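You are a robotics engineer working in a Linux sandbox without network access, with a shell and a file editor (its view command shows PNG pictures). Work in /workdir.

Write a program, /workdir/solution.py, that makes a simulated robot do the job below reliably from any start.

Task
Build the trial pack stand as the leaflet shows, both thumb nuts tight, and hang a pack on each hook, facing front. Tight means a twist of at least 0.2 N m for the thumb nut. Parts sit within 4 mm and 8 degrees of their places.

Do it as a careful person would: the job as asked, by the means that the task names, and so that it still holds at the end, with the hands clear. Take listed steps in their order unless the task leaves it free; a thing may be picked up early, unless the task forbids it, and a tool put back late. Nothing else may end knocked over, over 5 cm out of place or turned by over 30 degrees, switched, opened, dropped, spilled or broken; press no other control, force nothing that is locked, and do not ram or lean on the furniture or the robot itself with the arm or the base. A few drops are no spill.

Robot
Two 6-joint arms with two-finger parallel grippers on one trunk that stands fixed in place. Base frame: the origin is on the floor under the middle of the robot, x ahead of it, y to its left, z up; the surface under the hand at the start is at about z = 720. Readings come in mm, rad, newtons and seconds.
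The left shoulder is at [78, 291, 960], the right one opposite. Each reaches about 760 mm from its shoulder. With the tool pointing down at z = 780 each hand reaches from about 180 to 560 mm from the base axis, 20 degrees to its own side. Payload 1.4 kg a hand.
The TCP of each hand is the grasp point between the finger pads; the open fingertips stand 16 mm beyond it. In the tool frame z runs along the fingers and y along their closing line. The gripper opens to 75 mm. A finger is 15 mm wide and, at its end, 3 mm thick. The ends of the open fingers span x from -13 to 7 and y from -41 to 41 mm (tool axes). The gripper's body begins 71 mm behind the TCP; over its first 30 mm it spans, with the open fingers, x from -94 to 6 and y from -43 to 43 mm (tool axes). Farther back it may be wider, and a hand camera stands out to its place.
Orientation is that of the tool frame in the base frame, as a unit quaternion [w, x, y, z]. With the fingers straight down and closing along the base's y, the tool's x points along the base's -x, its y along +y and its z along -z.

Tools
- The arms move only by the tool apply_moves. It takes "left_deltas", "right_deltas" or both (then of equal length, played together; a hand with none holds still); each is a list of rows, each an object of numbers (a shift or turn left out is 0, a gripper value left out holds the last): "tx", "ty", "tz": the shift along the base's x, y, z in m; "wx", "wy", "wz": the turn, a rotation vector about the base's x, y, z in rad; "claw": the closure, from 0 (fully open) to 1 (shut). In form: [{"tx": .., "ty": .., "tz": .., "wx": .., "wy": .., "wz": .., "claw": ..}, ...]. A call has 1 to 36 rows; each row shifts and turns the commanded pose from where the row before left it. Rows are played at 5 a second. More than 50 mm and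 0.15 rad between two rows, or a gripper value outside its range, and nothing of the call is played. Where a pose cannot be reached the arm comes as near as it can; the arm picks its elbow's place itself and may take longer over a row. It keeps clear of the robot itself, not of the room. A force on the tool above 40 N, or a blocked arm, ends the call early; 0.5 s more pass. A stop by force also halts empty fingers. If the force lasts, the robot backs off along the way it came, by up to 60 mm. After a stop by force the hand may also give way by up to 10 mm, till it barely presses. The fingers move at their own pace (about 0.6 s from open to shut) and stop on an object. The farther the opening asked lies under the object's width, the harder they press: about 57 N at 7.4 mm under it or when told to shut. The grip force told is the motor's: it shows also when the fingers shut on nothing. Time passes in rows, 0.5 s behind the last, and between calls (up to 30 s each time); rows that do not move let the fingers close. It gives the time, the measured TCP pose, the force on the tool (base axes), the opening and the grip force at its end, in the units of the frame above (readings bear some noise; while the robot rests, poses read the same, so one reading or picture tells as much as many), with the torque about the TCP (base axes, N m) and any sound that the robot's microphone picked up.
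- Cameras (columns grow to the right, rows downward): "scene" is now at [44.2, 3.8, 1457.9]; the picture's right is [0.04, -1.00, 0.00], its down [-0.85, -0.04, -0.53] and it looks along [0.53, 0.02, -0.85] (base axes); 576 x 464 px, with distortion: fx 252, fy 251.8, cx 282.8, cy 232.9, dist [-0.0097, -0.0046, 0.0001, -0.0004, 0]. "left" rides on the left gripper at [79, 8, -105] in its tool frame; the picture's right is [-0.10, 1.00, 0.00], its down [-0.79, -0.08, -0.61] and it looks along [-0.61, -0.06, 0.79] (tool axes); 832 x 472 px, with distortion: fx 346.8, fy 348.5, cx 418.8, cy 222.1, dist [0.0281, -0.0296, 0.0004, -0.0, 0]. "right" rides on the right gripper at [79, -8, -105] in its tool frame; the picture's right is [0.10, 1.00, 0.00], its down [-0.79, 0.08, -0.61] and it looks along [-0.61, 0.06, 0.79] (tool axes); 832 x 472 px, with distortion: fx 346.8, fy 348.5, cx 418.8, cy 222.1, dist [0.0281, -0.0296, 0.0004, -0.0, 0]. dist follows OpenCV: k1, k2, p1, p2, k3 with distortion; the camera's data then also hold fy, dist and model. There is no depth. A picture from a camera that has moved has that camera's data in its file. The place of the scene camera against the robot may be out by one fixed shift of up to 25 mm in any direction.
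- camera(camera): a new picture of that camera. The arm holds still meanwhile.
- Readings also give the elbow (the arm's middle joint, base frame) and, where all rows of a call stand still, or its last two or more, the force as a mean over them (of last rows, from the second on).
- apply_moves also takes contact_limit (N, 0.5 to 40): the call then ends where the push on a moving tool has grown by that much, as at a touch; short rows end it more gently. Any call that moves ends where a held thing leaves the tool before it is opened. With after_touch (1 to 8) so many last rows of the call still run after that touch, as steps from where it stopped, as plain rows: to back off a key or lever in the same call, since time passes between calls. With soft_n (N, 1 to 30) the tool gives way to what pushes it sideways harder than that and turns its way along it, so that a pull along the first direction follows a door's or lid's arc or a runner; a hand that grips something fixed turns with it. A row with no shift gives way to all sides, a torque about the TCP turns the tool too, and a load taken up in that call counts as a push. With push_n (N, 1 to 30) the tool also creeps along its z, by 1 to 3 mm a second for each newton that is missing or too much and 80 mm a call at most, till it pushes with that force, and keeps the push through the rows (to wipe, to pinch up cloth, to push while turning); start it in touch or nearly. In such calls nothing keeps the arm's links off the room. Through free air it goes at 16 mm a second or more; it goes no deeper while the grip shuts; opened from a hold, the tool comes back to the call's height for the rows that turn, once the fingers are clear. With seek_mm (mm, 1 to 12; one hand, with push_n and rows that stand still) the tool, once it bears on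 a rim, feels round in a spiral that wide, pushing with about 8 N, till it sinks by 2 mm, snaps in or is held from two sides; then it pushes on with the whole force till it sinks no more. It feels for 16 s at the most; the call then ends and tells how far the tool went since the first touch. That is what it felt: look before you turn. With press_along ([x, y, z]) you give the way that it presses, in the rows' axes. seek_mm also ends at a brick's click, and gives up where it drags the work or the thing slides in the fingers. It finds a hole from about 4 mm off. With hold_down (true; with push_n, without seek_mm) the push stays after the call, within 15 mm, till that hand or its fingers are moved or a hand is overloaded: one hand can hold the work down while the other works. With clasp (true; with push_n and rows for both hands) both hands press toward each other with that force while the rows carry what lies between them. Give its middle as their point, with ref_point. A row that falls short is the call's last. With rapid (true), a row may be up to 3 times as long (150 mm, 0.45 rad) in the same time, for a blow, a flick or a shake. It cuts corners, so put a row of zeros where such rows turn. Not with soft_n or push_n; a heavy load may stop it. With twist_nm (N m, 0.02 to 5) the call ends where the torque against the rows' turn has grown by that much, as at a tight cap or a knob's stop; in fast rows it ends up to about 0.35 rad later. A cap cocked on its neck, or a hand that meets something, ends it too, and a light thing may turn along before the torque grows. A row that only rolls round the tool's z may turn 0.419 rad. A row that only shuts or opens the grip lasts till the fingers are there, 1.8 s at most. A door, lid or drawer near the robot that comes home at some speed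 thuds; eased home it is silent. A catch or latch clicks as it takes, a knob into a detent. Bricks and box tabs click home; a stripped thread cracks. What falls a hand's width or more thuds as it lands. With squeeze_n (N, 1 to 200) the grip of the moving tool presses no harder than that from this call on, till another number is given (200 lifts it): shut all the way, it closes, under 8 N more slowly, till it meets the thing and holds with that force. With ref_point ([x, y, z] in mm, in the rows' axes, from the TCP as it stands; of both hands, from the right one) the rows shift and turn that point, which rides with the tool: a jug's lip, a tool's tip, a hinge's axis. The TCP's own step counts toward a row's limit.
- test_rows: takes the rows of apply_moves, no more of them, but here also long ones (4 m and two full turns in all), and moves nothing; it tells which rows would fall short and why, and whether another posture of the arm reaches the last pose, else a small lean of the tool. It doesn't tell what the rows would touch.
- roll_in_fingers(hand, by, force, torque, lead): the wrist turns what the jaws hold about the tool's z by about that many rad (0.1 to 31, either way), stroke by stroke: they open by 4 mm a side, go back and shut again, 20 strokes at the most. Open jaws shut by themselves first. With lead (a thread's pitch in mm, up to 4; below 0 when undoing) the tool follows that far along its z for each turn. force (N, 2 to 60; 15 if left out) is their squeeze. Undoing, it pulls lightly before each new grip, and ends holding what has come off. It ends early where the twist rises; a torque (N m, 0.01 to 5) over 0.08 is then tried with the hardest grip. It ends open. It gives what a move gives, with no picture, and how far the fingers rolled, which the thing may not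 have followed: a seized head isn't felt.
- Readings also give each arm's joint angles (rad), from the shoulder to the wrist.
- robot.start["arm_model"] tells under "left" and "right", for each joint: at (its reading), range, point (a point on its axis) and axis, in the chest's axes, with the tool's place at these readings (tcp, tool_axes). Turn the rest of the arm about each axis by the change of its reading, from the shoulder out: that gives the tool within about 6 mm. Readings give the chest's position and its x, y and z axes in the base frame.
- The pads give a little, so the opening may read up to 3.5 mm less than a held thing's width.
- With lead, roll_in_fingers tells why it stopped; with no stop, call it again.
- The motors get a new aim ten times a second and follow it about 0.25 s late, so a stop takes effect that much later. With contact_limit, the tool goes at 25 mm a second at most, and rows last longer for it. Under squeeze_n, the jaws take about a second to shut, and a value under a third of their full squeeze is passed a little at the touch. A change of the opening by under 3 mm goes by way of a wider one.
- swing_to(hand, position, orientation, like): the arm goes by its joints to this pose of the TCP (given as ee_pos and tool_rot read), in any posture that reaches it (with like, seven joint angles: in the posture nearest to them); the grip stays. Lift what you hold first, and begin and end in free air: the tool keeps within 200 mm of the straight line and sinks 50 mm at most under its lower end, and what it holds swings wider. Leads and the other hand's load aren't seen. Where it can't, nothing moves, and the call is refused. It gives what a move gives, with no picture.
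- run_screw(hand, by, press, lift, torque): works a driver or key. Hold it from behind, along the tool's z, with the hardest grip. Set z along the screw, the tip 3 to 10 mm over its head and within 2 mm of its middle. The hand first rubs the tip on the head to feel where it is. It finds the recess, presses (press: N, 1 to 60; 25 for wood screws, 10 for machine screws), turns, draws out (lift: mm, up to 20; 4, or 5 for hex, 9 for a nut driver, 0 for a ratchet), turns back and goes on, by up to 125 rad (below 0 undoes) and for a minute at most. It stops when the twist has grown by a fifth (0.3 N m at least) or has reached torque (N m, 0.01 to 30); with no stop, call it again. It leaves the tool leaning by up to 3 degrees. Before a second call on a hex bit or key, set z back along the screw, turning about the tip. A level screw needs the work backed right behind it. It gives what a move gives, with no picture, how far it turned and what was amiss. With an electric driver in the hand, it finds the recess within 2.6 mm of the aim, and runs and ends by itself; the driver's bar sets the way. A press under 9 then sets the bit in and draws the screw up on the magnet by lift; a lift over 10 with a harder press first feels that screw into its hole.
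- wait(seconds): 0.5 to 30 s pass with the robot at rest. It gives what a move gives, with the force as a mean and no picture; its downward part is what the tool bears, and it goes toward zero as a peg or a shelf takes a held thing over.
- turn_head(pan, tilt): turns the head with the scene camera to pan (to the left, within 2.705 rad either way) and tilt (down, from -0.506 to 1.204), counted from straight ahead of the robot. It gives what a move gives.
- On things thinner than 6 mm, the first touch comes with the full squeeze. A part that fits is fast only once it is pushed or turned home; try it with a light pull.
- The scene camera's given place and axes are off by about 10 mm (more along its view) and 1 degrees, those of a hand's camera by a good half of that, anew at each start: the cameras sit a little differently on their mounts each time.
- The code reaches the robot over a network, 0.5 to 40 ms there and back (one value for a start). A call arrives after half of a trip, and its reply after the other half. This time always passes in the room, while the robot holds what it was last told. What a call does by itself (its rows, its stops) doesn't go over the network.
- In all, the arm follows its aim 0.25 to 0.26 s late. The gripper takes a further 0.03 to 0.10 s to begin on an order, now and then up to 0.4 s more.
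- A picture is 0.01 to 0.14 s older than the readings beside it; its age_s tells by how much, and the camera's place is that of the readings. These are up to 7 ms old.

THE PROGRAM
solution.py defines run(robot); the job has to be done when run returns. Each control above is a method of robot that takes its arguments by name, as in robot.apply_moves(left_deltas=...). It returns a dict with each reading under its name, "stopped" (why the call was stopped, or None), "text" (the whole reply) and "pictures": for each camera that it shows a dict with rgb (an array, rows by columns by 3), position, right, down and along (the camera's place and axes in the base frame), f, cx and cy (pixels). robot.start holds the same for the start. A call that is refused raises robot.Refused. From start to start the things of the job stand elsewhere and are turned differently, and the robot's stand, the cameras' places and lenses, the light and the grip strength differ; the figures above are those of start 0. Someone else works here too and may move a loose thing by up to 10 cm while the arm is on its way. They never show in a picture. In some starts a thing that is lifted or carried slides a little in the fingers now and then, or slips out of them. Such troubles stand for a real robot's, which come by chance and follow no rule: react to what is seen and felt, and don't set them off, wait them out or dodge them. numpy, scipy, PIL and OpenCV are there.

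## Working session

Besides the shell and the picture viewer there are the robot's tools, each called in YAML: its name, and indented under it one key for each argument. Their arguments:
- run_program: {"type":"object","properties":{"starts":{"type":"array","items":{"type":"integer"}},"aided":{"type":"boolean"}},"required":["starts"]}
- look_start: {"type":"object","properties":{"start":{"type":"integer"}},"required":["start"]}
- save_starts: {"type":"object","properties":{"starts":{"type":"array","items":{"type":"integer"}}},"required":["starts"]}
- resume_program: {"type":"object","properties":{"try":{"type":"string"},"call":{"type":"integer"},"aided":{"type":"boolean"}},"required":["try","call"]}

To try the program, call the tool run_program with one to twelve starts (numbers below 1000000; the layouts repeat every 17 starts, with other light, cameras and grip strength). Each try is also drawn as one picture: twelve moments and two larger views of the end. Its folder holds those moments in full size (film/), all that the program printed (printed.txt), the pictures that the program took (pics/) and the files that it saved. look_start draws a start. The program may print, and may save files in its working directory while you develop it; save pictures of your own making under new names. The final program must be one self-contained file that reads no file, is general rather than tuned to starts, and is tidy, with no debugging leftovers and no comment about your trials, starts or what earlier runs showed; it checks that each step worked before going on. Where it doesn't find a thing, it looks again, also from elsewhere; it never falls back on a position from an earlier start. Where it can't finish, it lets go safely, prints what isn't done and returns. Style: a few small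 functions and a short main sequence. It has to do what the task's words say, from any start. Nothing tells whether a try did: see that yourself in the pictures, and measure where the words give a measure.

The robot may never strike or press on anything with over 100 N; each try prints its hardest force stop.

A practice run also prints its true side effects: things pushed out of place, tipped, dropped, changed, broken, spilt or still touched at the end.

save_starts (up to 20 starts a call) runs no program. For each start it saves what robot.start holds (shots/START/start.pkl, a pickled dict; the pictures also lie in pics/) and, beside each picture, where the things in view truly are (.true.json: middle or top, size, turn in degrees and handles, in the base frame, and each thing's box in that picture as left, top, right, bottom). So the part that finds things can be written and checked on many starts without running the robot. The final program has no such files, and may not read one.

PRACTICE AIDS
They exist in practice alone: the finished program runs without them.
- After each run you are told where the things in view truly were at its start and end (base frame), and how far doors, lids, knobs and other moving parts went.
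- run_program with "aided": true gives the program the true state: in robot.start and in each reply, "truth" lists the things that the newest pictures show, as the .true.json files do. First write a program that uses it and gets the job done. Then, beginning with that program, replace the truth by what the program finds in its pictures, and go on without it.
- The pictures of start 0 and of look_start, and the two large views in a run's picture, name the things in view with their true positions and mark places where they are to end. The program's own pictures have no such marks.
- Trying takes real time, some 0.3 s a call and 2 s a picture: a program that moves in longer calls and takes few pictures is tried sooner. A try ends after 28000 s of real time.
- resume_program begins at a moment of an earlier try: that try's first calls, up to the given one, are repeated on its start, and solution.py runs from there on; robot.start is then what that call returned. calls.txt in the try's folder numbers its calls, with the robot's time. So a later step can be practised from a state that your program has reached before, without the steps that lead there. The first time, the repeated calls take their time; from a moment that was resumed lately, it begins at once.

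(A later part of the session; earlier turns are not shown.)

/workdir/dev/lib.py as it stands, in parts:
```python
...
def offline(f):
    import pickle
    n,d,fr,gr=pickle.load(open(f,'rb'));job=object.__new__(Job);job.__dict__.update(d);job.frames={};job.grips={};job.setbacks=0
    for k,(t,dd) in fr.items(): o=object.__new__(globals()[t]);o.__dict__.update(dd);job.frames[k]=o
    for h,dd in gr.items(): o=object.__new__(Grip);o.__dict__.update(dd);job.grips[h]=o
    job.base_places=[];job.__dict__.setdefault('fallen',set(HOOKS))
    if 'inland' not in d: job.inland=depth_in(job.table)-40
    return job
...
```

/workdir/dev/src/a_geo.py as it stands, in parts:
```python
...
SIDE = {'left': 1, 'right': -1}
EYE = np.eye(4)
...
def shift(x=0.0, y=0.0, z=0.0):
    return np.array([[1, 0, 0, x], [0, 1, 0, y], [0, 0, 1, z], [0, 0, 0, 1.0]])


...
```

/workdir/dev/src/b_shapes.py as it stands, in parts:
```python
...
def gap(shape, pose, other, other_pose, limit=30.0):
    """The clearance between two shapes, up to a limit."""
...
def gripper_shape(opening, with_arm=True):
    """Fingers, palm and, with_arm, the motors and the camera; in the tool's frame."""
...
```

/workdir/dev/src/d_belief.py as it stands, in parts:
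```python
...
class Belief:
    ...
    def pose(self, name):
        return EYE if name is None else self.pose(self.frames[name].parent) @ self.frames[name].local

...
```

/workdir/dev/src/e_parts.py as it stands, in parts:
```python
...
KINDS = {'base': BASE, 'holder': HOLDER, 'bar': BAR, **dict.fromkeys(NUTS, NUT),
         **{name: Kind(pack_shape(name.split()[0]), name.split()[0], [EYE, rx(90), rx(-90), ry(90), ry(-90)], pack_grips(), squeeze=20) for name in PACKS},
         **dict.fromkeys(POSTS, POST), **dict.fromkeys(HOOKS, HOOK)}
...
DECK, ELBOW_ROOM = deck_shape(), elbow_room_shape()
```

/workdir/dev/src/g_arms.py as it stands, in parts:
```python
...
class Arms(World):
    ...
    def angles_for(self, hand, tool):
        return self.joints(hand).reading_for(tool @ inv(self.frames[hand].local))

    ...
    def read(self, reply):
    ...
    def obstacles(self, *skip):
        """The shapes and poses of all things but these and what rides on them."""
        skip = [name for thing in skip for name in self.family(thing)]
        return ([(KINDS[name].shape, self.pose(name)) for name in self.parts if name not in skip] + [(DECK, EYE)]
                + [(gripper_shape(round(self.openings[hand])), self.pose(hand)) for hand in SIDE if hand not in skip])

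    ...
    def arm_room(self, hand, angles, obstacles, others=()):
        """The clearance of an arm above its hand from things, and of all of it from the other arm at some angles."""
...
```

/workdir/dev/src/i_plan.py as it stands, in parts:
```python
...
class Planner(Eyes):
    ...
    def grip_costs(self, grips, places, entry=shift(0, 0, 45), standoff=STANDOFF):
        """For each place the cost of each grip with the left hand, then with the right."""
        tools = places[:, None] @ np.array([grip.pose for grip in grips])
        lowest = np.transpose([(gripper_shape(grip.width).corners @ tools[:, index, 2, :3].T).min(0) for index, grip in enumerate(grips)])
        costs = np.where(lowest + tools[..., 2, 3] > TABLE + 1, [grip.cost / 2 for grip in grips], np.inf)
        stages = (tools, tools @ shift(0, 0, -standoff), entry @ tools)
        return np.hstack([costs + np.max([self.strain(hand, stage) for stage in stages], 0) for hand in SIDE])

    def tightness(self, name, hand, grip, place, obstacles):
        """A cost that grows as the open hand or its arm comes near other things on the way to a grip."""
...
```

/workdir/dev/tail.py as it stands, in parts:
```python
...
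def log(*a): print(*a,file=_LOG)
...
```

run_program:
  starts: [19,25,29,27]
  aided: true

```text
start 19: the program ran to its end; ended at 1327 s after 936 calls; force stops 0; side effects: none; picture: runs/049_start19/film.png
truly, at the start (base frame, mm): stand base middle [598.0, 98.0, 739.0], turned -93.0 degrees; stand post middle [608.0, -122.0, 809.0], turned -75.0 degrees; stand post middle [629.0, -199.0, 809.0], turned -75.0 degrees; crossbar middle [412.0, 43.0, 731.0], turned -89.0 degrees; display hook middle [514.0, -135.0, 755.0], turned -75.0 degrees; vitamin d pack middle [614.0, 373.0, 767.0], turned -100.0 degrees; display hook middle [528.0, -185.0, 755.0], turned -75.0 degrees; probiotic pack middle [410.0, 213.0, 767.0], turned -5.0 degrees; display hook middle [542.0, -235.0, 755.0], turned -75.0 degrees; melatonin pack middle [477.0, 252.0, 767.0], turned 174.0 degrees; thumb nut middle [351.0, 219.0, 728.0], turned 6.0 degrees; thumb nut middle [351.0, 29.0, 728.0], turned 71.0 degrees; magnesium bottle middle [375.0, -425.0, 764.0], turned -80.0 degrees; biotin bottle middle [405.0, -340.0, 758.0], turned -105.0 degrees; turmeric bottle middle [465.0, -425.0, 763.0], turned -65.0 degrees; brown carton left bottom flap middle [395.0, -580.0, 728.0], turned to 0.0 degrees (shut 90.0, open 0.0)
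truly, at the end (base frame, mm): stand base middle [410.0, 35.0, 739.0], turned -92.0 degrees; stand post middle [444.0, 156.0, 807.0], turned -3.0 degrees; stand post middle [437.0, -88.0, 807.0], turned -94.0 degrees; crossbar middle [441.0, 34.0, 869.0], turned -92.0 degrees; display hook middle [414.0, 107.0, 868.0], turned -92.0 degrees; vitamin d pack middle [415.0, 107.0, 826.0], turned -92.0 degrees; display hook middle [412.0, 35.0, 868.0], turned -92.0 degrees; probiotic pack middle [409.0, 35.0, 825.0], turned -92.0 degrees; display hook middle [410.0, -38.0, 868.0], turned -92.0 degrees; melatonin pack middle [408.0, -37.0, 825.0], turned -92.0 degrees; thumb nut middle [444.0, 156.0, 886.0], turned -157.0 degrees; thumb nut middle [437.0, -88.0, 886.0], turned -73.0 degrees; magnesium bottle middle [375.0, -425.0, 764.0], turned -80.0 degrees; brown carton left bottom flap middle [395.0, -580.0, 728.0], turned to 0.0 degrees (shut 90.0, open 0.0); brown carton front bottom flap middle [391.0, -610.0, 722.0], turned to 0.0 degrees (shut 90.0, open 0.0); biotin bottle middle [405.0, -340.0, 758.0], turned -105.0 degrees
truly, parts that move: brown carton left bottom flap turns from 90 (shut) to 0 (open) degrees: 0 at the start, 0 to 0 on the way, 0 at the end; brown carton front bottom flap turns from 90 (shut) to 0 (open) degrees: 0 at the start, 0 to 0 on the way, 0 at the end
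The first nut is tight: it bears 0.36 N m.
The second nut is tight: it bears 0.36 N m.
The stand is built and the packs hang on it.
calls 936 time 1319

start 25: the program ran to its end; ended at 1253 s after 920 calls; force stops 0; side effects: none; picture: runs/049_start25/film.png
truly, at the start (base frame, mm): stand base middle [457.0, 142.0, 739.0], turned -76.0 degrees; stand post middle [393.0, -140.0, 809.0], turned -110.0 degrees; stand post middle [366.0, -215.0, 809.0], turned -110.0 degrees; crossbar middle [326.0, 101.0, 731.0], turned -90.0 degrees; display hook middle [309.0, -97.0, 755.0], turned -110.0 degrees; vitamin d pack middle [361.0, 362.0, 767.0], turned -82.0 degrees; display hook middle [291.0, -146.0, 755.0], turned -110.0 degrees; probiotic pack middle [239.0, 233.0, 767.0], turned -90.0 degrees; display hook middle [274.0, -195.0, 755.0], turned -110.0 degrees; melatonin pack middle [475.0, 379.0, 767.0], turned -116.0 degrees; thumb nut middle [249.0, 302.0, 728.0], turned 77.0 degrees; thumb nut middle [232.0, 120.0, 728.0], turned -70.0 degrees; parts holder middle [323.0, -157.0, 742.0], turned -110.0 degrees; biotin bottle middle [305.0, -340.0, 758.0], turned -105.0 degrees; ginkgo bottle middle [405.0, -340.0, 761.0], turned -90.0 degrees; magnesium bottle middle [275.0, -425.0, 764.0], turned -80.0 degrees
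truly, at the end (base frame, mm): stand base middle [412.0, 74.0, 739.0], turned -103.0 degrees; stand post middle [469.0, 186.0, 807.0], turned -105.0 degrees; stand post middle [413.0, -52.0, 807.0], turned -16.0 degrees; crossbar middle [441.0, 68.0, 869.0], turned -103.0 degrees; display hook middle [430.0, 146.0, 868.0], turned -103.0 degrees; vitamin d pack middle [429.0, 147.0, 825.0], turned -103.0 degrees; display hook middle [413.0, 73.0, 868.0], turned -103.0 degrees; probiotic pack middle [412.0, 74.0, 825.0], turned -103.0 degrees; display hook middle [397.0, 3.0, 868.0], turned -103.0 degrees; melatonin pack middle [395.0, 3.0, 825.0], turned -103.0 degrees; thumb nut middle [469.0, 186.0, 886.0], turned 81.0 degrees; thumb nut middle [413.0, -52.0, 886.0], turned -139.0 degrees; magnesium bottle middle [275.0, -425.0, 764.0], turned -80.0 degrees; brown carton left bottom flap middle [295.0, -580.0, 728.0], turned to 0.0 degrees (shut 90.0, open 0.0); brown carton front bottom flap middle [291.0, -610.0, 722.0], turned to 0.0 degrees (shut 90.0, open 0.0); biotin bottle middle [305.0, -340.0, 758.0], turned -105.0 degrees
truly, parts that move: brown carton left bottom flap turns from 90 (shut) to 0 (open) degrees: 0 at the start, 0 to 0 on the way, 0 at the end; brown carton front bottom flap turns from 90 (shut) to 0 (open) degrees: 0 at the start, 0 to 0 on the way, 0 at the end
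The first nut is tight: it bears 0.37 N m.
Setback: the robot is in its own way.
The second nut is tight: it bears 0.42 N m.
Setback: the green pack is not where it was.
The stand is built and the packs hang on it.
calls 920 time 1283

start 29: the program ran to its end; ended at 1541 s after 1135 calls; force stops 0; side effects: none; picture: runs/049_start29/film.png
truly, at the start (base frame, mm): stand base middle [554.0, 92.0, 739.0], turned -66.0 degrees; stand post middle [541.0, -153.0, 809.0], turned -103.0 degrees; stand post middle [523.0, -231.0, 809.0], turned -103.0 degrees; crossbar middle [388.0, 80.0, 731.0], turned 96.0 degrees; display hook middle [453.0, -120.0, 755.0], turned -103.0 degrees; vitamin d pack middle [510.0, 364.0, 767.0], turned 80.0 degrees; display hook middle [441.0, -171.0, 755.0], turned -103.0 degrees; probiotic pack middle [307.0, 201.0, 767.0], turned -69.0 degrees; display hook middle [429.0, -222.0, 755.0], turned -103.0 degrees; melatonin pack middle [466.0, 297.0, 767.0], turned 2.0 degrees; thumb nut middle [397.0, 263.0, 728.0], turned 102.0 degrees; thumb nut middle [324.0, -33.0, 728.0], turned 104.0 degrees; magnesium bottle middle [325.0, -475.0, 764.0], turned -80.0 degrees; turmeric bottle middle [415.0, -475.0, 763.0], turned -65.0 degrees; biotin bottle middle [355.0, -390.0, 758.0], turned -105.0 degrees; ginkgo bottle middle [455.0, -390.0, 761.0], turned -90.0 degrees
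truly, at the end (base frame, mm): stand base middle [408.0, 87.0, 739.0], turned -101.0 degrees; stand post middle [461.0, 201.0, 807.0], turned -13.0 degrees; stand post middle [414.0, -39.0, 807.0], turned -14.0 degrees; crossbar middle [438.0, 81.0, 869.0], turned 79.0 degrees; display hook middle [424.0, 161.0, 868.0], turned -101.0 degrees; vitamin d pack middle [424.0, 161.0, 825.0], turned -101.0 degrees; display hook middle [410.0, 87.0, 868.0], turned -101.0 degrees; probiotic pack middle [407.0, 88.0, 825.0], turned -103.0 degrees; display hook middle [396.0, 15.0, 868.0], turned -101.0 degrees; melatonin pack middle [395.0, 15.0, 825.0], turned -101.0 degrees; thumb nut middle [461.0, 201.0, 886.0], turned -86.0 degrees; thumb nut middle [414.0, -39.0, 886.0], turned 136.0 degrees; magnesium bottle middle [325.0, -475.0, 764.0], turned -80.0 degrees; biotin bottle middle [355.0, -390.0, 758.0], turned -105.0 degrees; brown carton left bottom flap middle [345.0, -630.0, 728.0], turned to 0.0 degrees (shut 90.0, open 0.0); turmeric bottle middle [415.0, -475.0, 763.0], turned -65.0 degrees
truly, parts that move: brown carton left bottom flap turns from 90 (shut) to 0 (open) degrees: 0 at the start, 0 to 0 on the way, 0 at the end
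The first nut is tight: it bears 0.40 N m.
The second nut is tight: it bears 0.39 N m.
The stand is built and the packs hang on it.
calls 1135 time 1561

start 27: the program ran to its end; ended at 1092 s after 751 calls; force stops 0; side effects: none; picture: runs/049_start27/film.png
truly, at the start (base frame, mm): stand base middle [446.0, 56.0, 739.0], turned 76.0 degrees; stand post middle [389.0, -181.0, 809.0], turned -104.0 degrees; stand post middle [370.0, -259.0, 809.0], turned -104.0 degrees; crossbar middle [268.0, 68.0, 731.0], turned -89.0 degrees; display hook middle [301.0, -147.0, 755.0], turned -104.0 degrees; vitamin d pack middle [352.0, 393.0, 767.0], turned -40.0 degrees; display hook middle [289.0, -197.0, 755.0], turned -104.0 degrees; probiotic pack middle [184.0, 240.0, 767.0], turned -118.0 degrees; display hook middle [276.0, -248.0, 755.0], turned -104.0 degrees; melatonin pack middle [433.0, 268.0, 767.0], turned -106.0 degrees; thumb nut middle [318.0, 160.0, 728.0], turned -170.0 degrees; thumb nut middle [197.0, -55.0, 728.0], turned 65.0 degrees; parts holder middle [322.0, -205.0, 742.0], turned -104.0 degrees; leaflet middle [678.0, 64.0, 853.0], turned -89.0 degrees; biotin bottle middle [255.0, -390.0, 758.0], turned -105.0 degrees; ginkgo bottle middle [355.0, -390.0, 761.0], turned -90.0 degrees
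truly, at the end (base frame, mm): stand base middle [409.0, 34.0, 739.0], turned -95.0 degrees; stand post middle [449.0, 153.0, 807.0], turned -97.0 degrees; stand post middle [428.0, -90.0, 807.0], turned -95.0 degrees; crossbar middle [439.0, 31.0, 869.0], turned -95.0 degrees; display hook middle [429.0, 338.0, 730.0], turned -102.0 degrees; vitamin d pack middle [352.0, 393.0, 767.0], turned -40.0 degrees; display hook middle [561.0, 303.0, 730.0], turned -30.0 degrees; probiotic pack middle [261.0, 408.0, 767.0], turned 10.0 degrees; display hook middle [454.0, -254.0, 730.0], turned 118.0 degrees; melatonin pack middle [433.0, 268.0, 767.0], turned -106.0 degrees; thumb nut middle [449.0, 153.0, 886.0], turned -57.0 degrees; thumb nut middle [197.0, -55.0, 728.0], turned 65.0 degrees; magnesium bottle middle [225.0, -475.0, 764.0], turned -80.0 degrees; biotin bottle middle [255.0, -390.0, 758.0], turned -105.0 degrees; turmeric bottle middle [315.0, -475.0, 763.0], turned -65.0 degrees; brown carton left bottom flap middle [245.0, -630.0, 728.0], turned to 0.0 degrees (shut 90.0, open 0.0)
truly, parts that move: brown carton left bottom flap turns from 90 (shut) to 0 (open) degrees: 0 at the start, 0 to 0 on the way, 0 at the end
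The first nut is tight: it bears 0.41 N m.
Setback: there is no way to take the second nut to its place.
Setback: there is no way to take the second nut to its place.
Setback: there is no way to take the second nut to its place.
Setback: there is no way to take the second nut to its place.
Setback: there is no way to take the second nut to its place.
Setback: there is no way to take the second nut to its place.
Setback: there is no way to take the second nut to its place.
Not done: second nut, first hook, second hook, third hook, orange pack, green pack, blue pack.
calls 751 time 1075
```

```bash
cd /workdir/dev; grep '==== ' ../runs/049_start27/log.txt | head -12 | tr '\n' ';'; cat > /tmp/t19.py <<'E'
import sys;sys.path.insert(0,'/workdir/dev')
from lib import *
import re
R='/workdir/runs/049_start27';L=open(R+'/log.txt').read();name='second nut'
m=re.search(f'checkpoint {name} call (\\d+)',L);j=offline(f'{R}/ck_{int(m[1]):04d}.pkl')
grips=KINDS[name].grips;T=j.pose(name);co=j.grip_costs(grips,np.array([T]))[0];ob=j.obstacles(name,*SIDE);print(T[:3,3],T[2,:3])
out=[]
for k in np.flatnonzero(np.isfinite(co)):
    hand,g=list(SIDE)[k//len(grips)],grips[k%len(grips)];tool=T@g.pose;b=gripper_shape(g.opening)
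    near=sorted((round(min(gap(b,tool@shift(0,0,-bk),KINDS[n].shape,j.pose(n)) for bk in (0,20,40,65))),n) for n in j.parts if n!=name)[0]
    d=gap(b,tool,DECK,EYE)
    if d>-8: print(hand,g.pitch,'cost %.1f'%co[k],'tight %.1f'%j.tightness(name,hand,g,T,ob),'deck %.0f'%d,'arm %.0f'%min(j.arm_room(hand,j.angles_for(hand,tool@shift(0,0,-bk)),ob) for bk in (0,20,40,65)),near,tool[:3,2].round(2))
E
python3 /tmp/t19.py; ./lg 049_start25 'checkpoint second nut' | grep -B12 -A3 'own way' | head -40
```

```text
==== checkpoint survey call 0;==== checkpoint take_stock call 22;==== checkpoint set_base call 74;==== checkpoint clear_stand call 284;==== checkpoint setback call 284;==== checkpoint left post call 307;==== checkpoint right post call 359;==== checkpoint bar call 408;==== checkpoint first nut call 471;==== checkpoint second nut call 586;==== checkpoint setback call 586;==== checkpoint second nut call 586;[197.1 -56.  735.4] [-0. -0. -1.]
left 145 cost 2.2 tight inf deck -0 arm 26 (11, 'base') [-0.5 -0.4 -0.8]
left 145 cost 2.6 tight inf deck 4 arm -17 (13, 'base') [-0.6 -0.1 -0.8]
right 145 cost 4.6 tight inf deck -1 arm 40 (30, 'bar') [-0.2 -0.5 -0.8]
right 145 cost 3.4 tight inf deck -0 arm 35 (11, 'base') [-0.5 -0.4 -0.8]
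right 145 cost 2.4 tight inf deck 4 arm -12 (13, 'base') [-0.6 -0.1 -0.8]
right 145 cost 2.2 tight inf deck 2 arm -24 (-4, 'first hook') [-0.5  0.2 -0.8]
right 145 cost 2.2 tight inf deck 0 arm 30 (-20, 'first hook') [-0.4  0.5 -0.8]
==== checkpoint second nut call 382
#382 fit second nut
#382 start_nut second nut
#382 fetch second nut
#382 plan second nut [-0.3 0.1 18. ] 
#382 grasp second nut right grip(p10 w27 b10)
#382 travel left [ 135.2 506.7 1000. ]
#384 travel right [229.8 106. 803.6] 
 TEST right hand would fall short: row 20 (row 20: the arm would meet the robot's body; short by 8.0 mm and 0.0 rad; no clear posture reaches the last
 !! travel the robot is in its own way
==== checkpoint setback call 385
#385 recover
==== checkpoint second nut call 385
```

```bash
cd /workdir/dev; wc -l src/*.py; cat src/e_parts.py
```

```text
   118 src/a_geo.py
   250 src/b_shapes.py
   188 src/c_vision.py
   183 src/d_belief.py
    96 src/e_parts.py
   214 src/f_sight.py
   247 src/g_arms.py
   201 src/h_look.py
   218 src/i_plan.py
   163 src/j_hands.py
   286 src/k_fit.py
   130 src/l_job.py
  2294 total
# ---------------------------------------------------------------- the parts

class Grip:
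    """The tool's pose on a part: the point gripped, the frame whose y the jaws close along, the tool's pitch
    in that frame and how far the tool is drawn back so that only the fingertips hold."""

    def __init__(self, point, frame, width, pitch, back=0.0, cost=0.0, fits=True, spare=20):
        self.pose = shift(*point) @ frame @ ry(-pitch) @ DOWN @ shift(0, 0, -back)
        self.centre = shift(0, 0, back)
        self.width, self.opening, self.pitch, self.fits = width, min(75, round(width) + spare), pitch, fits
        self.cost, self.least = cost + back / 12, width - min(4.5, 0.7 * width)


class Kind:
    """A kind of part: its model, the colour it is looked for by, how it can lie (upright first), how it can be
    gripped and how it may lean when it is let go and still settle as it should."""

    def __init__(self, shape, colour, rests, grips=(), twins=(EYE,), leans=(), squeeze=200):
        self.shape, self.colour, self.grips, self.twins, self.squeeze = shape, colour, list(grips), twins, squeeze
        self.rests, self.leans = [self.grounded(rest) for rest in rests], [EYE, *leans]

    def grounded(self, pose):
        """A turned pose with the part's middle over the origin and its lowest corner at height zero."""
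        return shift(*-apply(pose, self.shape.middle)[:2], -apply(pose, self.shape.corners)[:, 2].min()) @ pose

    def leaning(self, place, lean):
        return shift(*apply(place, self.shape.middle)[:2], TABLE) @ self.grounded(place @ lean)


def post_grips():
    for yaw, pitch, back in product((0, 90, 180, 270), range(-60, 61, 10), (0, 13)):
        yield Grip((0, 0, 106), rz(yaw), 14, pitch, back, abs(pitch - 10) / 30)
    for yaw, pitch, side, height in product((0, 90, 180, 270), (70, 90, 110), (-1, 1), (30, 70, 110)):
        yield Grip((0, 0, height), rz(yaw), 14, pitch * side, 14, 2, False)


def bar_grips():
    for yaw, along, pitch in product((0, 180), (-80, -37, 0, 37, 80), range(-30, 41, 10)):
        eye_in_view = along == -80 and 10 <= pitch <= 30
        yield Grip(apply(rz(yaw), (along, 0, 13)), rz(yaw), 6, pitch, 7, abs(pitch) / 60 + abs(along) / 60, eye_in_view)
    for yaw, along, pitch in product((0, 180), (-37, 0, 37), (-20, 0, 20)):
        yield Grip((along, 0, 8), rz(yaw) @ rx(180), 6, pitch, 9, 2, False, 14)
        for roll in (-90, 90):
            yield Grip((along, 0, 10), rz(yaw) @ rx(roll), 20, pitch, 14, 2, False, 9)


def nut_grips():
    for yaw, pitch in product(range(0, 360, 15), range(-40, 41, 10)):
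        yield Grip((0, 0, 10), rz(yaw), 27, pitch, 9 + abs(pitch) / 12, abs(pitch) / 20, pitch == 0)
    for yaw, pitch, side in product(range(0, 360, 30), (55, 90, 125, 145, 180), (-1, 1)):
        yield Grip((0, 0, 8), rz(yaw), 27, pitch * side, 12, 3, False)


def hook_grips():
    for yaw, pitch in product((0, 180), range(-30, 41, 10)):
        yield Grip((0, 0, -3), rz(yaw), 12.6, pitch, 11 + abs(pitch) / 10, abs(pitch) / 30)
    for yaw, pitch, side in product((0, 180), (52, 60, 75, 90, 105), (-1, 1)):
        yield Grip(apply(rz(yaw), (-4 * side, 0, -2)), rz(yaw), 12.6, pitch * side, 12, 1.5, False)
    for yaw, pitch, side in product((90, 270), (7, 20, 35, 50, 58, 70, 90, 110, 138, 155, 170), (-1, 1)):
        yield Grip((0, -3, -7), rz(yaw), 20, pitch * side, 15, 2.5, False, 12)
    for yaw, pitch in product((90, 270), range(-30, 31, 10)):
        yield Grip((0, -20, ROD_Z), rz(yaw), 4.4, pitch, 13.5, 5, False, 14)


def pack_grips():
    for yaw, pitch, back in product((90, 270), range(-60, 61, 10), (0, 13)):
        yield Grip((0, 0, 47), rz(yaw), 48, pitch, back, abs(pitch - 30) / 40, yaw == 90 and pitch >= 20)
    for yaw, pitch, side in product((90, 270), (75, 90, 105), (-1, 1)):
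        yield Grip((0, 0, 35), rz(yaw), 48, pitch * side, 13, 2, False)
    for yaw, pitch in product((0, 180), range(-105, 106, 15)):
        yield Grip((0, 0, 52), rz(yaw), 20, pitch, 8, 3, False)


def base_grips():
    for x, yaw, pitch in product((-SOCKET_X, SOCKET_X), (0, 90, 180, 270), range(-30, 41, 10)):
        yield Grip((x, SOCKET_Y, 25), rz(yaw), 21.2, pitch, 5, abs(pitch) / 40)


BASE = Kind(base_shape(), 'dark', [EYE], base_grips())
HOLDER = Kind(holder_shape(), 'orange', [EYE])
POST = Kind(post_shape(), None, [EYE, rx(90)], post_grips(), [rz(yaw) for yaw in (0, 90, 180, 270)])
BAR = Kind(bar_shape(), 'dark', [rx(roll) for roll in (0, 90, -90, 153, -153, 180)], bar_grips(), [EYE, rz(180)], [rx(32), rx(-32)])
NUT = Kind(nut_shape(), 'red', [EYE, rx(90), rx(180)], nut_grips(), [rz(yaw) for yaw in range(0, 360, 15)],
           [rx(18), rx(-18)])
HOOK = Kind(hook_shape(), 'thin', [rx(7), ry(90) @ rz(4), ry(-90) @ rz(-4), ry(180) @ rx(-9), rx(-90)], hook_grips(),
            leans=[rx(16), rx(-16), ry(22), ry(-22)])
POSTS, NUTS, HOOKS = ['left post', 'right post'], ['first nut', 'second nut'], ['first hook', 'second hook', 'third hook']
PACKS = ['orange pack', 'green pack', 'blue pack']
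KINDS = {'base': BASE, 'holder': HOLDER, 'bar': BAR, **dict.fromkeys(NUTS, NUT),
         **{name: Kind(pack_shape(name.split()[0]), name.split()[0], [EYE, rx(90), rx(-90), ry(90), ry(-90)], pack_grips(), squeeze=20) for name in PACKS},
         **dict.fromkeys(POSTS, POST), **dict.fromkeys(HOOKS, HOOK)}
IN_HOLDER = {**{name: shift(x, 60, 10) for name, x in zip(POSTS, (-40, 40))},
             **{name: shift(x, -5, 45) @ rx(1) for name, x in zip(HOOKS, (-52, 0, 52))}}
DECK, ELBOW_ROOM = deck_shape(), elbow_room_shape()
```

```bash
cd /workdir/dev; cat src/f_sight.py src/h_look.py
```

```text
# ---------------------------------------------------------------- seeing the table

CELL = 5.0
GRID = np.stack(np.meshgrid(np.arange(150, 900, CELL), np.arange(-650, 650, CELL), [TABLE], indexing='ij'), -1)[:, :, 0]
SEEN, GOOD = 0.48, 0.62
TRAYS = {'base': PLATE, 'holder': 10.0}
SHIFTED, JOSTLED = spread(3, 3, 0.3, 0.2, 0.2, 3), spread(1.5, 1.5, 1.5, 2, 2, 2)


def opened(mask, cells):
    return cv2.morphologyEx(mask.astype(np.uint8), cv2.MORPH_OPEN, np.ones((cells, cells), np.uint8))


def depth_in(mask):
    """For each cell of a map how far it lies inside a mask."""
    return CELL * np.minimum(100, cv2.distanceTransform(mask.astype(np.uint8), cv2.DIST_L2, 5))


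def around(point, radius):
    """A map that falls off from one at a point."""
    return np.exp(-((GRID[..., :2] - point[:2]) ** 2).sum(2) / radius ** 2)


def cells(points):
    return np.clip(((points[..., :2] - GRID[0, 0, :2]) / CELL).round().astype(np.int32), 0, np.array(GRID.shape[:2]) - 1)


def on_map(layer, points):
    return layer[tuple(np.moveaxis(cells(points), -1, 0))]


class World(Belief):
    """The arms, the cameras and the parts as they are believed to be, and the room left between them."""

    def __init__(self):
        super().__init__()
        self.add('table', Frame(None, shift(0, 0, TABLE)), spread(0, 0, 1, 0, 0, 0))
        self.parts, self.openings, self.fallen = [], {}, set(HOOKS)
        self.room = self.floor = self.inland = np.full(GRID.shape[:2], 100.0)

    def place(self, name, parent, pose, cov, about=None):
        self.put(name, parent, pose, cov, about)
        self.parts = [part for part in KINDS if part in self.parts or part == name]

    def forget(self, name):
        self.parts = [part for part in self.parts if part != name]

    def family(self, name):
        """A part and all that rides on it."""
        return [name] + [kin for part in self.parts if self.frames[part].parent == name for kin in self.family(part)]

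    def screens(self, view, skip):
        """What can stand between a camera and a part."""
        eye = self.pose(view.camera)
        things = [(KINDS[name].shape, self.pose(name), -0.2) for name in self.parts if name not in skip]
        things += [(gripper_shape(round(opening), view.camera != hand + ' camera'), self.pose(hand), 1.0)
                   for hand, opening in self.openings.items()]
        return [(shape, inv(pose) @ eye, grown) for shape, pose, grown in things + [(DECK, EYE, -6.0)]]

    def model(self, name):
        return fingers_shape(round(self.openings[name], 1)) if name in SIDE else KINDS[name].shape

    def fitted(self, view, name, within=None):
        """The best fit of a part, or of a hand's fingers, and the noise that the picture's blur gives it."""
        shape, (expected, cov) = self.model(name), self.relative(name, view.camera)
        points = apply(expected, shape.points)
        middle = np.average(shape.points, 0, (view.inside(points) + 1e-6) / (points ** 2).sum(1)) * (name not in SIDE)
        ray = middle - inv(expected)[:3, 3]
        blur = (0.7 if view.camera == 'scene' else 0.35) * norm(ray) / view.focal[0]
        noise = spread(*[blur] * 3, *[0.1 + blur / min(shape.radius, 80) / DEG] * 3)
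        noise[:3, :3] += np.outer(ray, ray) / 300 ** 2
        noise = adjoint(shift(*middle)) @ noise @ adjoint(shift(*middle)).T
        screens = [] if name in SIDE else self.screens(view, [name])
        fit = best_fit(view, shape, expected, noise + (cov if within is None else within), screens)
        if fit and (fit.surprise > 30 or name != 'base' and self.painted(view, shape, fit.pose, screens) < 0.5):
            fit.score = 0.0
        if fit and name == 'base':
            fit.score = min(fit.score, 1.7 * fit.support[0])
        return fit, noise

    def observe(self, view, name, within=None):
        """Takes in a good fit. Gives its score, or None if the thing is not in view. If the fit is poor,
        it tries whether the part has shifted a little or the hand is not quite where it was thought to be."""
        fit, noise = self.fitted(view, name, within)
        if fit and fit.score < GOOD and within is None and name in self.parts:
            before = self.cov.copy()
            self.loosen(name, SHIFTED if self.frames[name].parent == 'table' else JOSTLED)
            self.loosen(self.frames[view.camera].parent or view.camera, spread(2, 2, 2, 0.4, 0.4, 0.4))
            wider = self.fitted(view, name)[0]
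            if wider and wider.score > max(SEEN + 0.05, fit.score + 0.12):
                fit = wider
            else:
                self.cov = before
        if fit and fit.score >= SEEN:
            self.absorb(name, view.camera, fit, noise * (1 + (max(0, 0.72 - fit.score) / 0.07) ** 2))
        return fit and fit.score

    def observe_all(self, view, names):
        """Observes parts, the plainest first; if they do not agree with that one, it begins with another."""
        extent = {name: KINDS[name].shape.lengths[view.visible(KINDS[name].shape, self.relative(name, view.camera)[0],
                                                               self.screens(view, [name]))[0]].sum() for name in names}
        names = sorted((name for name in names if extent[name] > 25), key=lambda name: -extent[name])
        before, trials = (self.frames, self.cov), [(-1, {}, self.frames, self.cov)]
        for lead in names[:3]:
            self.frames, self.cov = deepcopy(before)
            scores = {name: self.observe(view, name) for name in sorted(names, key=lambda name: name != lead)}
            trials.append((np.mean([0.6 if score is None else score for score in scores.values()]), scores, self.frames, self.cov))
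            if trials[-1][0] > GOOD:
                break
        _, scores, self.frames, self.cov = max(trials, key=lambda trial: trial[0])
        return scores

    def suppose(self, name, pose):
        """Puts a part at a pose that a search gave, and tells how far that may be out. A fallen part may lie askew."""
        tilt = 5 if name in self.fallen else 0.2
        self.place(name, 'table', pose, spread(80, 80, 0.25 + tilt / 2, tilt, tilt, 30))
        return spread(3, 3, 3, max(tilt, 1.5), max(tilt, 1.5), 5 if KINDS[name].shape.radius < 70 else 2.5)

    def adopt(self, view, name, pose):
        """Takes a part to lie about at a pose if the picture bears that out."""
        if (self.observe(view, name, self.suppose(name, pose)) or 0) < SEEN:
            self.forget(name)
        return name in self.parts

    @staticmethod
    def painted(view, shape, pose, screens):
        """The share of a shape's lit spots that have their colour if it is at this pose in the camera's frame."""
        spots = view.visible(shape, pose, screens)[1]
        pixels = view.project(apply(pose, shape.spots[spots]))
        votes = view.lookup(view.colours(), pixels)[np.arange(len(spots)), shape.colours[spots]]
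        lit = (shape.colours[spots] < COLOURS.index('dark')) & (view.lookup(view.image, pixels).max(1) > 32)
        return (votes[lit].sum() + 1) / (lit.sum() + 1)

    def silhouettes(self, view, screens, margin):
        mask = np.zeros(view.size[::-1], np.uint8)
        for shape, back, _ in screens:
            for solid in shape.hulls:
                points = apply(inv(back), solid)
                if (points[:, 2] > 20).sum() > 2:
                    outline = cv2.convexHull(view.project(points[points[:, 2] > 20]).round().astype(np.int32))
                    cv2.fillConvexPoly(mask, outline, 1)
        return cv2.dilate(mask, np.ones((2 * margin + 1,) * 2, np.uint8)) > 0

    def trays(self, name):
        """The flat parts on which a part may lie."""
        return [part for part in self.parts if part in TRAYS and name not in TRAYS]

    def explained(self, view, name):
        """Where a picture shows other things than a part; of the trays only the edges and the print count."""
        mask = self.silhouettes(view, self.screens(view, self.family(name) + self.trays(name)), 1).astype(np.uint8)
        for part in self.trays(name):
            shape, pose = KINDS[part].shape, self.relative(part, view.camera)[0]
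            edges, spots = view.visible(shape, pose, [])
            for points, reach in ((shape.points[edges], 3.3), (shape.spots[spots[shape.colours[spots] == COLOURS.index('red')]], 13)):
                for point in apply(pose, points):
                    cv2.circle(mask, view.project(point).round().astype(int), round(reach * view.focal[0] / point[2]), 1, -1)
        return mask > 0

    def in_range(self, view):
        """A map of the places that are near enough for a camera to make out a part."""
        return (norm(GRID - self.pose(view.camera)[:3, 3], axis=2) < 400) | (view.camera == 'scene')

    def in_sight(self, view, name):
        """A map of the places at which a picture would show a part."""
        points = apply(inv(self.pose(view.camera)), GRID)
        return self.in_range(view) & view.inside(points) & ~view.lookup(self.explained(view, name), view.project(points))

    def odds(self, name, last=None):
        """A map of how likely a part is to lie at each place, given where it was last."""
        odds = (self.inland > -40) & (GRID[..., 0] > 170) & (GRID[..., 0] < 720) & (GRID[..., 1] > -450)
        if name in HOOKS + POSTS:
            odds &= (depth_in(1 - opened(self.floor == 0, 9)) > 20) | (GRID[..., 0] < 290)
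        return odds * (1.0 if last is None else 0.1 + 0.9 * around(last, 150))

    def candidates(self, view, name, odds):
        """Poses at which the picture seems to show a part, each with a score, best first."""
        kind, back = KINDS[name], inv(self.pose(view.camera))
        screens, places = self.explained(view, name), GRID[(odds > 0) & self.in_range(view)]
        hints = view.colours()[..., COLOURS.index(kind.colour)] if kind.colour else np.abs(view.edges(1.5)) > 0.4
        hints = cv2.dilate((hints & ~screens).astype(np.uint8), np.ones((7, 7), np.uint8)) > 0
        for part in self.trays(name):
            on_it = (np.abs(apply(inv(self.pose(part)), places)[:, :2]) < KINDS[part].shape.high[:2]).all(1)
            places = places + np.outer(on_it, [0, 0, TRAYS[part]])
        found = []
        for rest in kind.rests if name in self.frames else kind.rests[:1]:
            middles = apply(back, places[:, None] + apply(rest, kind.shape.middle) * [[1], [1.8]])
            likely = places[(view.inside(middles) & view.lookup(hints, view.project(middles))).any(1)]
            tiles = (likely[:, :2] // 100) @ [1, 100]
            for tile in np.unique(tiles):
                found += search_tile(view, back, kind.shape, likely[tiles == tile], rest, screens)
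        found, best = [(score * on_map(odds, pose[:3, 3]) ** 0.15, pose) for score, pose in found], []
        for score, pose in sorted(found, key=lambda entry: -entry[0])[:400]:
            if all(norm(untwist(inv(other) @ pose) * [1, 1, 1, 40, 40, 40]) > 14 for _, other in best):
                best.append((score, pose))
        return best[:8]

    def map_room(self, view):
        """Maps, from a scene picture, how far each place is from the table's edge and from things that are not parts."""
        pixels = view.project(apply(inv(self.pose(view.camera)), GRID))
        light = np.log(cv2.GaussianBlur(view.image.mean(2), (0, 0), 0.8) + 20)
        slope = np.hypot(*np.gradient(light))
        pale = view.colours()[..., COLOURS.index('pale')]
        plain = pale & (slope < max(0.022, 4 * np.median(slope[pale])))
        own = self.silhouettes(view, self.screens(view, [])[:len(self.parts)], 7)
        free = opened(view.lookup(plain | own, pixels), 5)
        labels = cv2.connectedComponents(free, connectivity=4)[1]
        free = (labels == np.bincount(labels[(norm(GRID[..., :2] - [380, 0], axis=2) < 300) & (free > 0)]).argmax()).astype(np.uint8)
        table = cv2.fillConvexPoly(np.zeros_like(free), cv2.convexHull(cv2.findNonZero(free)), 1)
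        clutter = opened(1 - opened(depth_in(table) * (1 - free) < 25, 9), 8) * (GRID[..., 0] > 260)
        self.inland = depth_in(table) - depth_in(1 - table)
        self.floor = depth_in(free)
        self.room = depth_in(1 - clutter) - depth_in(clutter)


# ---------------------------------------------------------------- looking for things


def alike(rays, sights):
    """A cost for lines of sight that are much like some earlier ones."""
    return sum(4 * np.maximum(0, rays @ sight - 0.6) for sight in sights)


class Eyes(Arms):
    """Takes pictures from where they tell the most, and finds the parts in them."""

    def __init__(self, robot):
        super().__init__(robot)
        self.view = self.scene = None
        self.sure, self.faced, self.seen, self.missed = set(), set(), set(), set()

    def picture(self, camera):
        self.view = View(self.robot.camera(camera=camera)['pictures'][camera], camera + ' camera' * (camera in SIDE))
        return self.view

    def calibrate(self, hand):
        """Finds how a camera sits on its hand from the outline of the fingers."""
        view = self.picture(hand)
        self.add(view.camera, Frame(hand, inv(self.reading(hand)) @ view.told), spread(5, 5, 5, 0.6, 0.6, 0.6))
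        for ahead in (330, 250, 420, 480, 290):
            fit, noise = self.fitted(view, hand)
            if fit and fit.score > 0.74:
                return self.absorb(hand, view.camera, fit, noise)
            self.travel(hand, aimed_at((ahead, 250 * SIDE[hand], 980), 0, 10))
            view = self.picture(hand)
        raise Setback('the fingers cannot be made out')

    def look(self, hand, only=KINDS):
        """Takes in a picture from a hand and gives the parts that it shows where they were expected."""
        view = self.picture(hand)
        away = {name: norm(apply(self.relative(name, view.camera)[0], KINDS[name].shape.middle)) for name in self.parts}
        scores = self.observe_all(view, [name for name in away if name in only and away[name] < 400 + KINDS[name].shape.radius])
        self.seen = {name for name, score in scores.items() if (score or 0) >= SEEN}
        self.missed = {name for name, score in scores.items() if score is not None} - self.seen
        for name in self.seen:
            if scores[name] > GOOD - 0.04 and away[name] < 320 + KINDS[name].shape.radius:
                self.sure.add(name)
                if self.unread(name) and self.read_label(view, name):
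                    self.faced.add(name)
        return self.seen

    def unread(self, name):
        return name in PACKS and name not in self.faced

    def read_label(self, view, name):
        """A pack's front bears its name at mid height, its back a bar code low down. Turns the model to match."""
        pose = self.relative(name, view.camera)[0]
        eye = inv(pose)[:3, 3]
        side = EYE if eye[1] < 0 else rz(180)
        points = apply(pose @ side, [(x, -10.1, z) for z in (17.5, 38.5) for x in range(-12, 13, 2)])
        hidden = any(shape.hides(back[:3, 3], apply(back, points), grown).any() for shape, back, grown in self.screens(view, [name]))
        if hidden or abs(eye[1]) < 0.35 * norm(eye) or not view.inside(points).all():
            return False
        low, middle = view.lookup(view.image, view.project(points)).reshape(2, -1).mean(1)
        if max(low, middle) < 1.15 * min(low, middle):
            return False
        if (middle < low) != (eye[1] < 0):
            self.swap(name, rz(180))
        return True

    def viewpoints(self, hand, point, dislike, backs=(90, 150, 220), avoid=()):
        """Free poses from which a hand's camera sees a point. dislike rates the lines of sight; avoid lists
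        poses that the other hand is going to take."""
        choices = np.array(list(product(range(-165, 180, 15), (-15, 0, 15, 30, 45, 60), backs)))
        tools = np.array([aimed_at(point, *choice) @ shift(0.42 * choice[2] - 35) for choice in choices])
        angles, eyes = self.joints(hand).reading_for(tools), (tools @ self.frames[hand + ' camera'].local)[:, :3, 3]
        costs = (dislike(unit(point - eyes)) + choices[:, 2] / 250 + 0.4 * self.strain(hand, tools) + 0.6 * angles[:, 4] ** 4
                 + norm((angles - self.joints(hand).angles) * JOINT_REACH, axis=1) / 1000 + self.whims(len(tools)))
        bodies, obstacles = self.bodies(hand, 75), self.obstacles(hand)
        later = [(gripper_shape(round(self.openings[OTHER[hand]]) + 20), pose) for pose in avoid]
        others = [self.angles_for(OTHER[hand], pose) for pose in avoid]
        for index in np.argsort(costs)[:np.isfinite(costs).sum()]:
            ray = np.array([eyes[index], point + 28 * unit(eyes[index] - point)])
            if (not any(shape.hides(apply(inv(pose), ray[0]), apply(inv(pose), ray[1:]))[0] for shape, pose in obstacles)
                    and self.room_at(hand, angles[index], bodies, obstacles + later, others) > 20):
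                yield tools[index]

    def peer(self, hand, point, dislike=lambda sights: 2 * abs(sights[:, 2] + 0.8), **options):
        """Looks at a point from the best viewpoint that can be got to. Gives what is seen, or None."""
        for tool in islice(self.viewpoints(hand, np.array(point, float), dislike, **options), 3):
            with suppress(Blocked):
                self.travel(hand, tool, 75)
                return self.look(hand)

    def free_hands(self, point):
        return [hand for hand in sorted(SIDE, key=lambda hand: -SIDE[hand] * point[1]) if not self.held(hand)]

    def come_close(self, name, sights):
        """Looks at a part from close by and unlike the earlier lines of sight, to which it adds. Gives what is seen, or None."""
        shape, pose = KINDS[name].shape, self.pose(name)
        point, face, steepest = apply(pose, shape.middle), pose[:3, 1] * (name in PACKS), -0.94 if name in PACKS else -1
        dislike = lambda rays: (2 * abs(rays[:, 2] + 0.75) - 3 * abs(rays @ face) + alike(rays, sights)
                                + np.where(rays[:, 2] < steepest, np.inf, 0))
        for hand in self.free_hands(point)[::-1 if len(sights) == 2 else 1]:
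            self.park(OTHER[hand])
            seen = self.peer(hand, point, dislike, backs=(150, 210) if shape.radius > 100 else (90, 150, 220))
            if seen is not None:
                sights.append(unit(point - self.pose(hand + ' camera')[:3, 3]))
                return seen

    def examine(self, name, sights=()):
        """Looks at a part closely, from several sides if need be. Tells whether it is there."""
        sights = list(sights)
        self.sure.discard(name)
        for attempt in range(3):
            seen = self.come_close(name, sights)
            if seen is None or name in self.sure and not self.unread(name) or name not in seen and attempt:
                break
        return name in self.sure

    def spot(self, view, name, odds=None):
        """Takes a part to be where a picture shows it best."""
        found = [(0, None)]
        self.forget(name)
        for score, pose in self.candidates(view, name, self.odds(name) if odds is None else odds):
            fit = self.fitted(view, name, self.suppose(name, pose))[0]
            found += [(fit.score * np.sqrt(score), pose)] if fit and fit.score >= SEEN else []
        self.forget(name)
        return len(found) > 1 and self.adopt(view, name, max(found, key=lambda entry: entry[0])[1])

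    def searches(self, name, odds, head_turn):
        """Pictures to search in: from the head, and from the hands wherever the odds are best and nobody has looked."""
        for turn_ in range(12):
            if turn_ == head_turn:
                self.park(*SIDE)
                views = [self.picture('scene')] * (0 if name in HOOKS else 2)
            else:
                point = GRID.reshape(-1, 3)[cv2.GaussianBlur(odds, (0, 0), 6).argmax()]
                odds = odds * (1 - 0.7 * around(point, 70))
                hand = self.free_hands(point)[0]
                self.park(OTHER[hand])
                views = [] if self.peer(hand, point, backs=(150, 200, 250)) is None else [self.view]
            for view in views:
                odds = odds * np.where(self.in_sight(view, name), 0.25, 1)
                yield view

    def locate(self, name):
        """Finds a part that is not where it was thought to be, or has not been seen yet."""
        known = name in self.parts
        odds = self.odds(name, self.pose(name)[:3, 3] if known else None)
        self.forget(name)
        self.sure.discard(name)
        self.faced.discard(name)
        for view in self.searches(name, odds, head_turn=int(known)):
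            if self.spot(view, name, odds):
                there, sights = around(apply(self.pose(name), KINDS[name].shape.middle), 30), []
                close = self.come_close(name, sights) is not None
                if close and (name in TRAYS or self.spot(self.view, name, 1.0 * (there > 0.1))) and self.examine(name, sights):
                    return
                odds = odds * (1 - 0.999 * (there > 0.5))
                self.forget(name)
        raise Setback(f'the {name} cannot be found')

    def find(self, name):
        """Makes sure that a part has been seen from close by."""
        if (name not in self.sure or self.unread(name)) and not (name in self.parts and self.examine(name)):
            self.locate(name)

    def survey(self):
        """Finds the parts from the head, then checks them, and with them the arms, from the hands."""
        for hand in SIDE:
            self.calibrate(hand)
        self.park(*SIDE)
        self.read(self.robot.turn_head(pan=0.0, tilt=1.05))
        self.scene = self.picture('scene')
        self.put('scene', None, self.scene.told, spread(14, 14, 16, 1, 1, 1))
        self.spot(self.scene, 'base')
        if self.spot(self.scene, 'holder'):
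            self.fill_holder()
        self.map_room(self.scene)
        for name in ['bar'] + NUTS + PACKS:
            self.spot(self.scene, name)
        for hand, yaw in product(SIDE, (20, 60)):
            self.park(OTHER[hand])
            sight = apply(rz(-yaw * SIDE[hand]), (0.65, 0, -0.75))
            self.peer(hand, self.pose('base')[:3, 3] if 'base' in self.parts else (450, 0, TABLE),
                      lambda rays: -8 * rays @ sight, backs=(150, 210))
        self.map_room(self.scene)

    def take_stock(self):
        """Has every part seen from close by, and gives each hand the nut on its own side."""
        self.find('holder')
        if POSTS[0] not in self.frames:
            self.fill_holder()
        for name in ['base'] + POSTS + HOOKS + ['bar'] + NUTS + PACKS:
            self.find(name)
        self.map_room(self.scene)
        if self.pose(NUTS[0])[1, 3] < self.pose(NUTS[1])[1, 3]:
            for table in (self.frames, self.slots):
                table[NUTS[0]], table[NUTS[1]] = table[NUTS[1]], table[NUTS[0]]

    def fill_holder(self):
        for name, seat in IN_HOLDER.items():
            self.place(name, 'holder', self.pose('holder') @ seat, spread(1.5, 0.7, 0.4, 1, 1, 2))
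```

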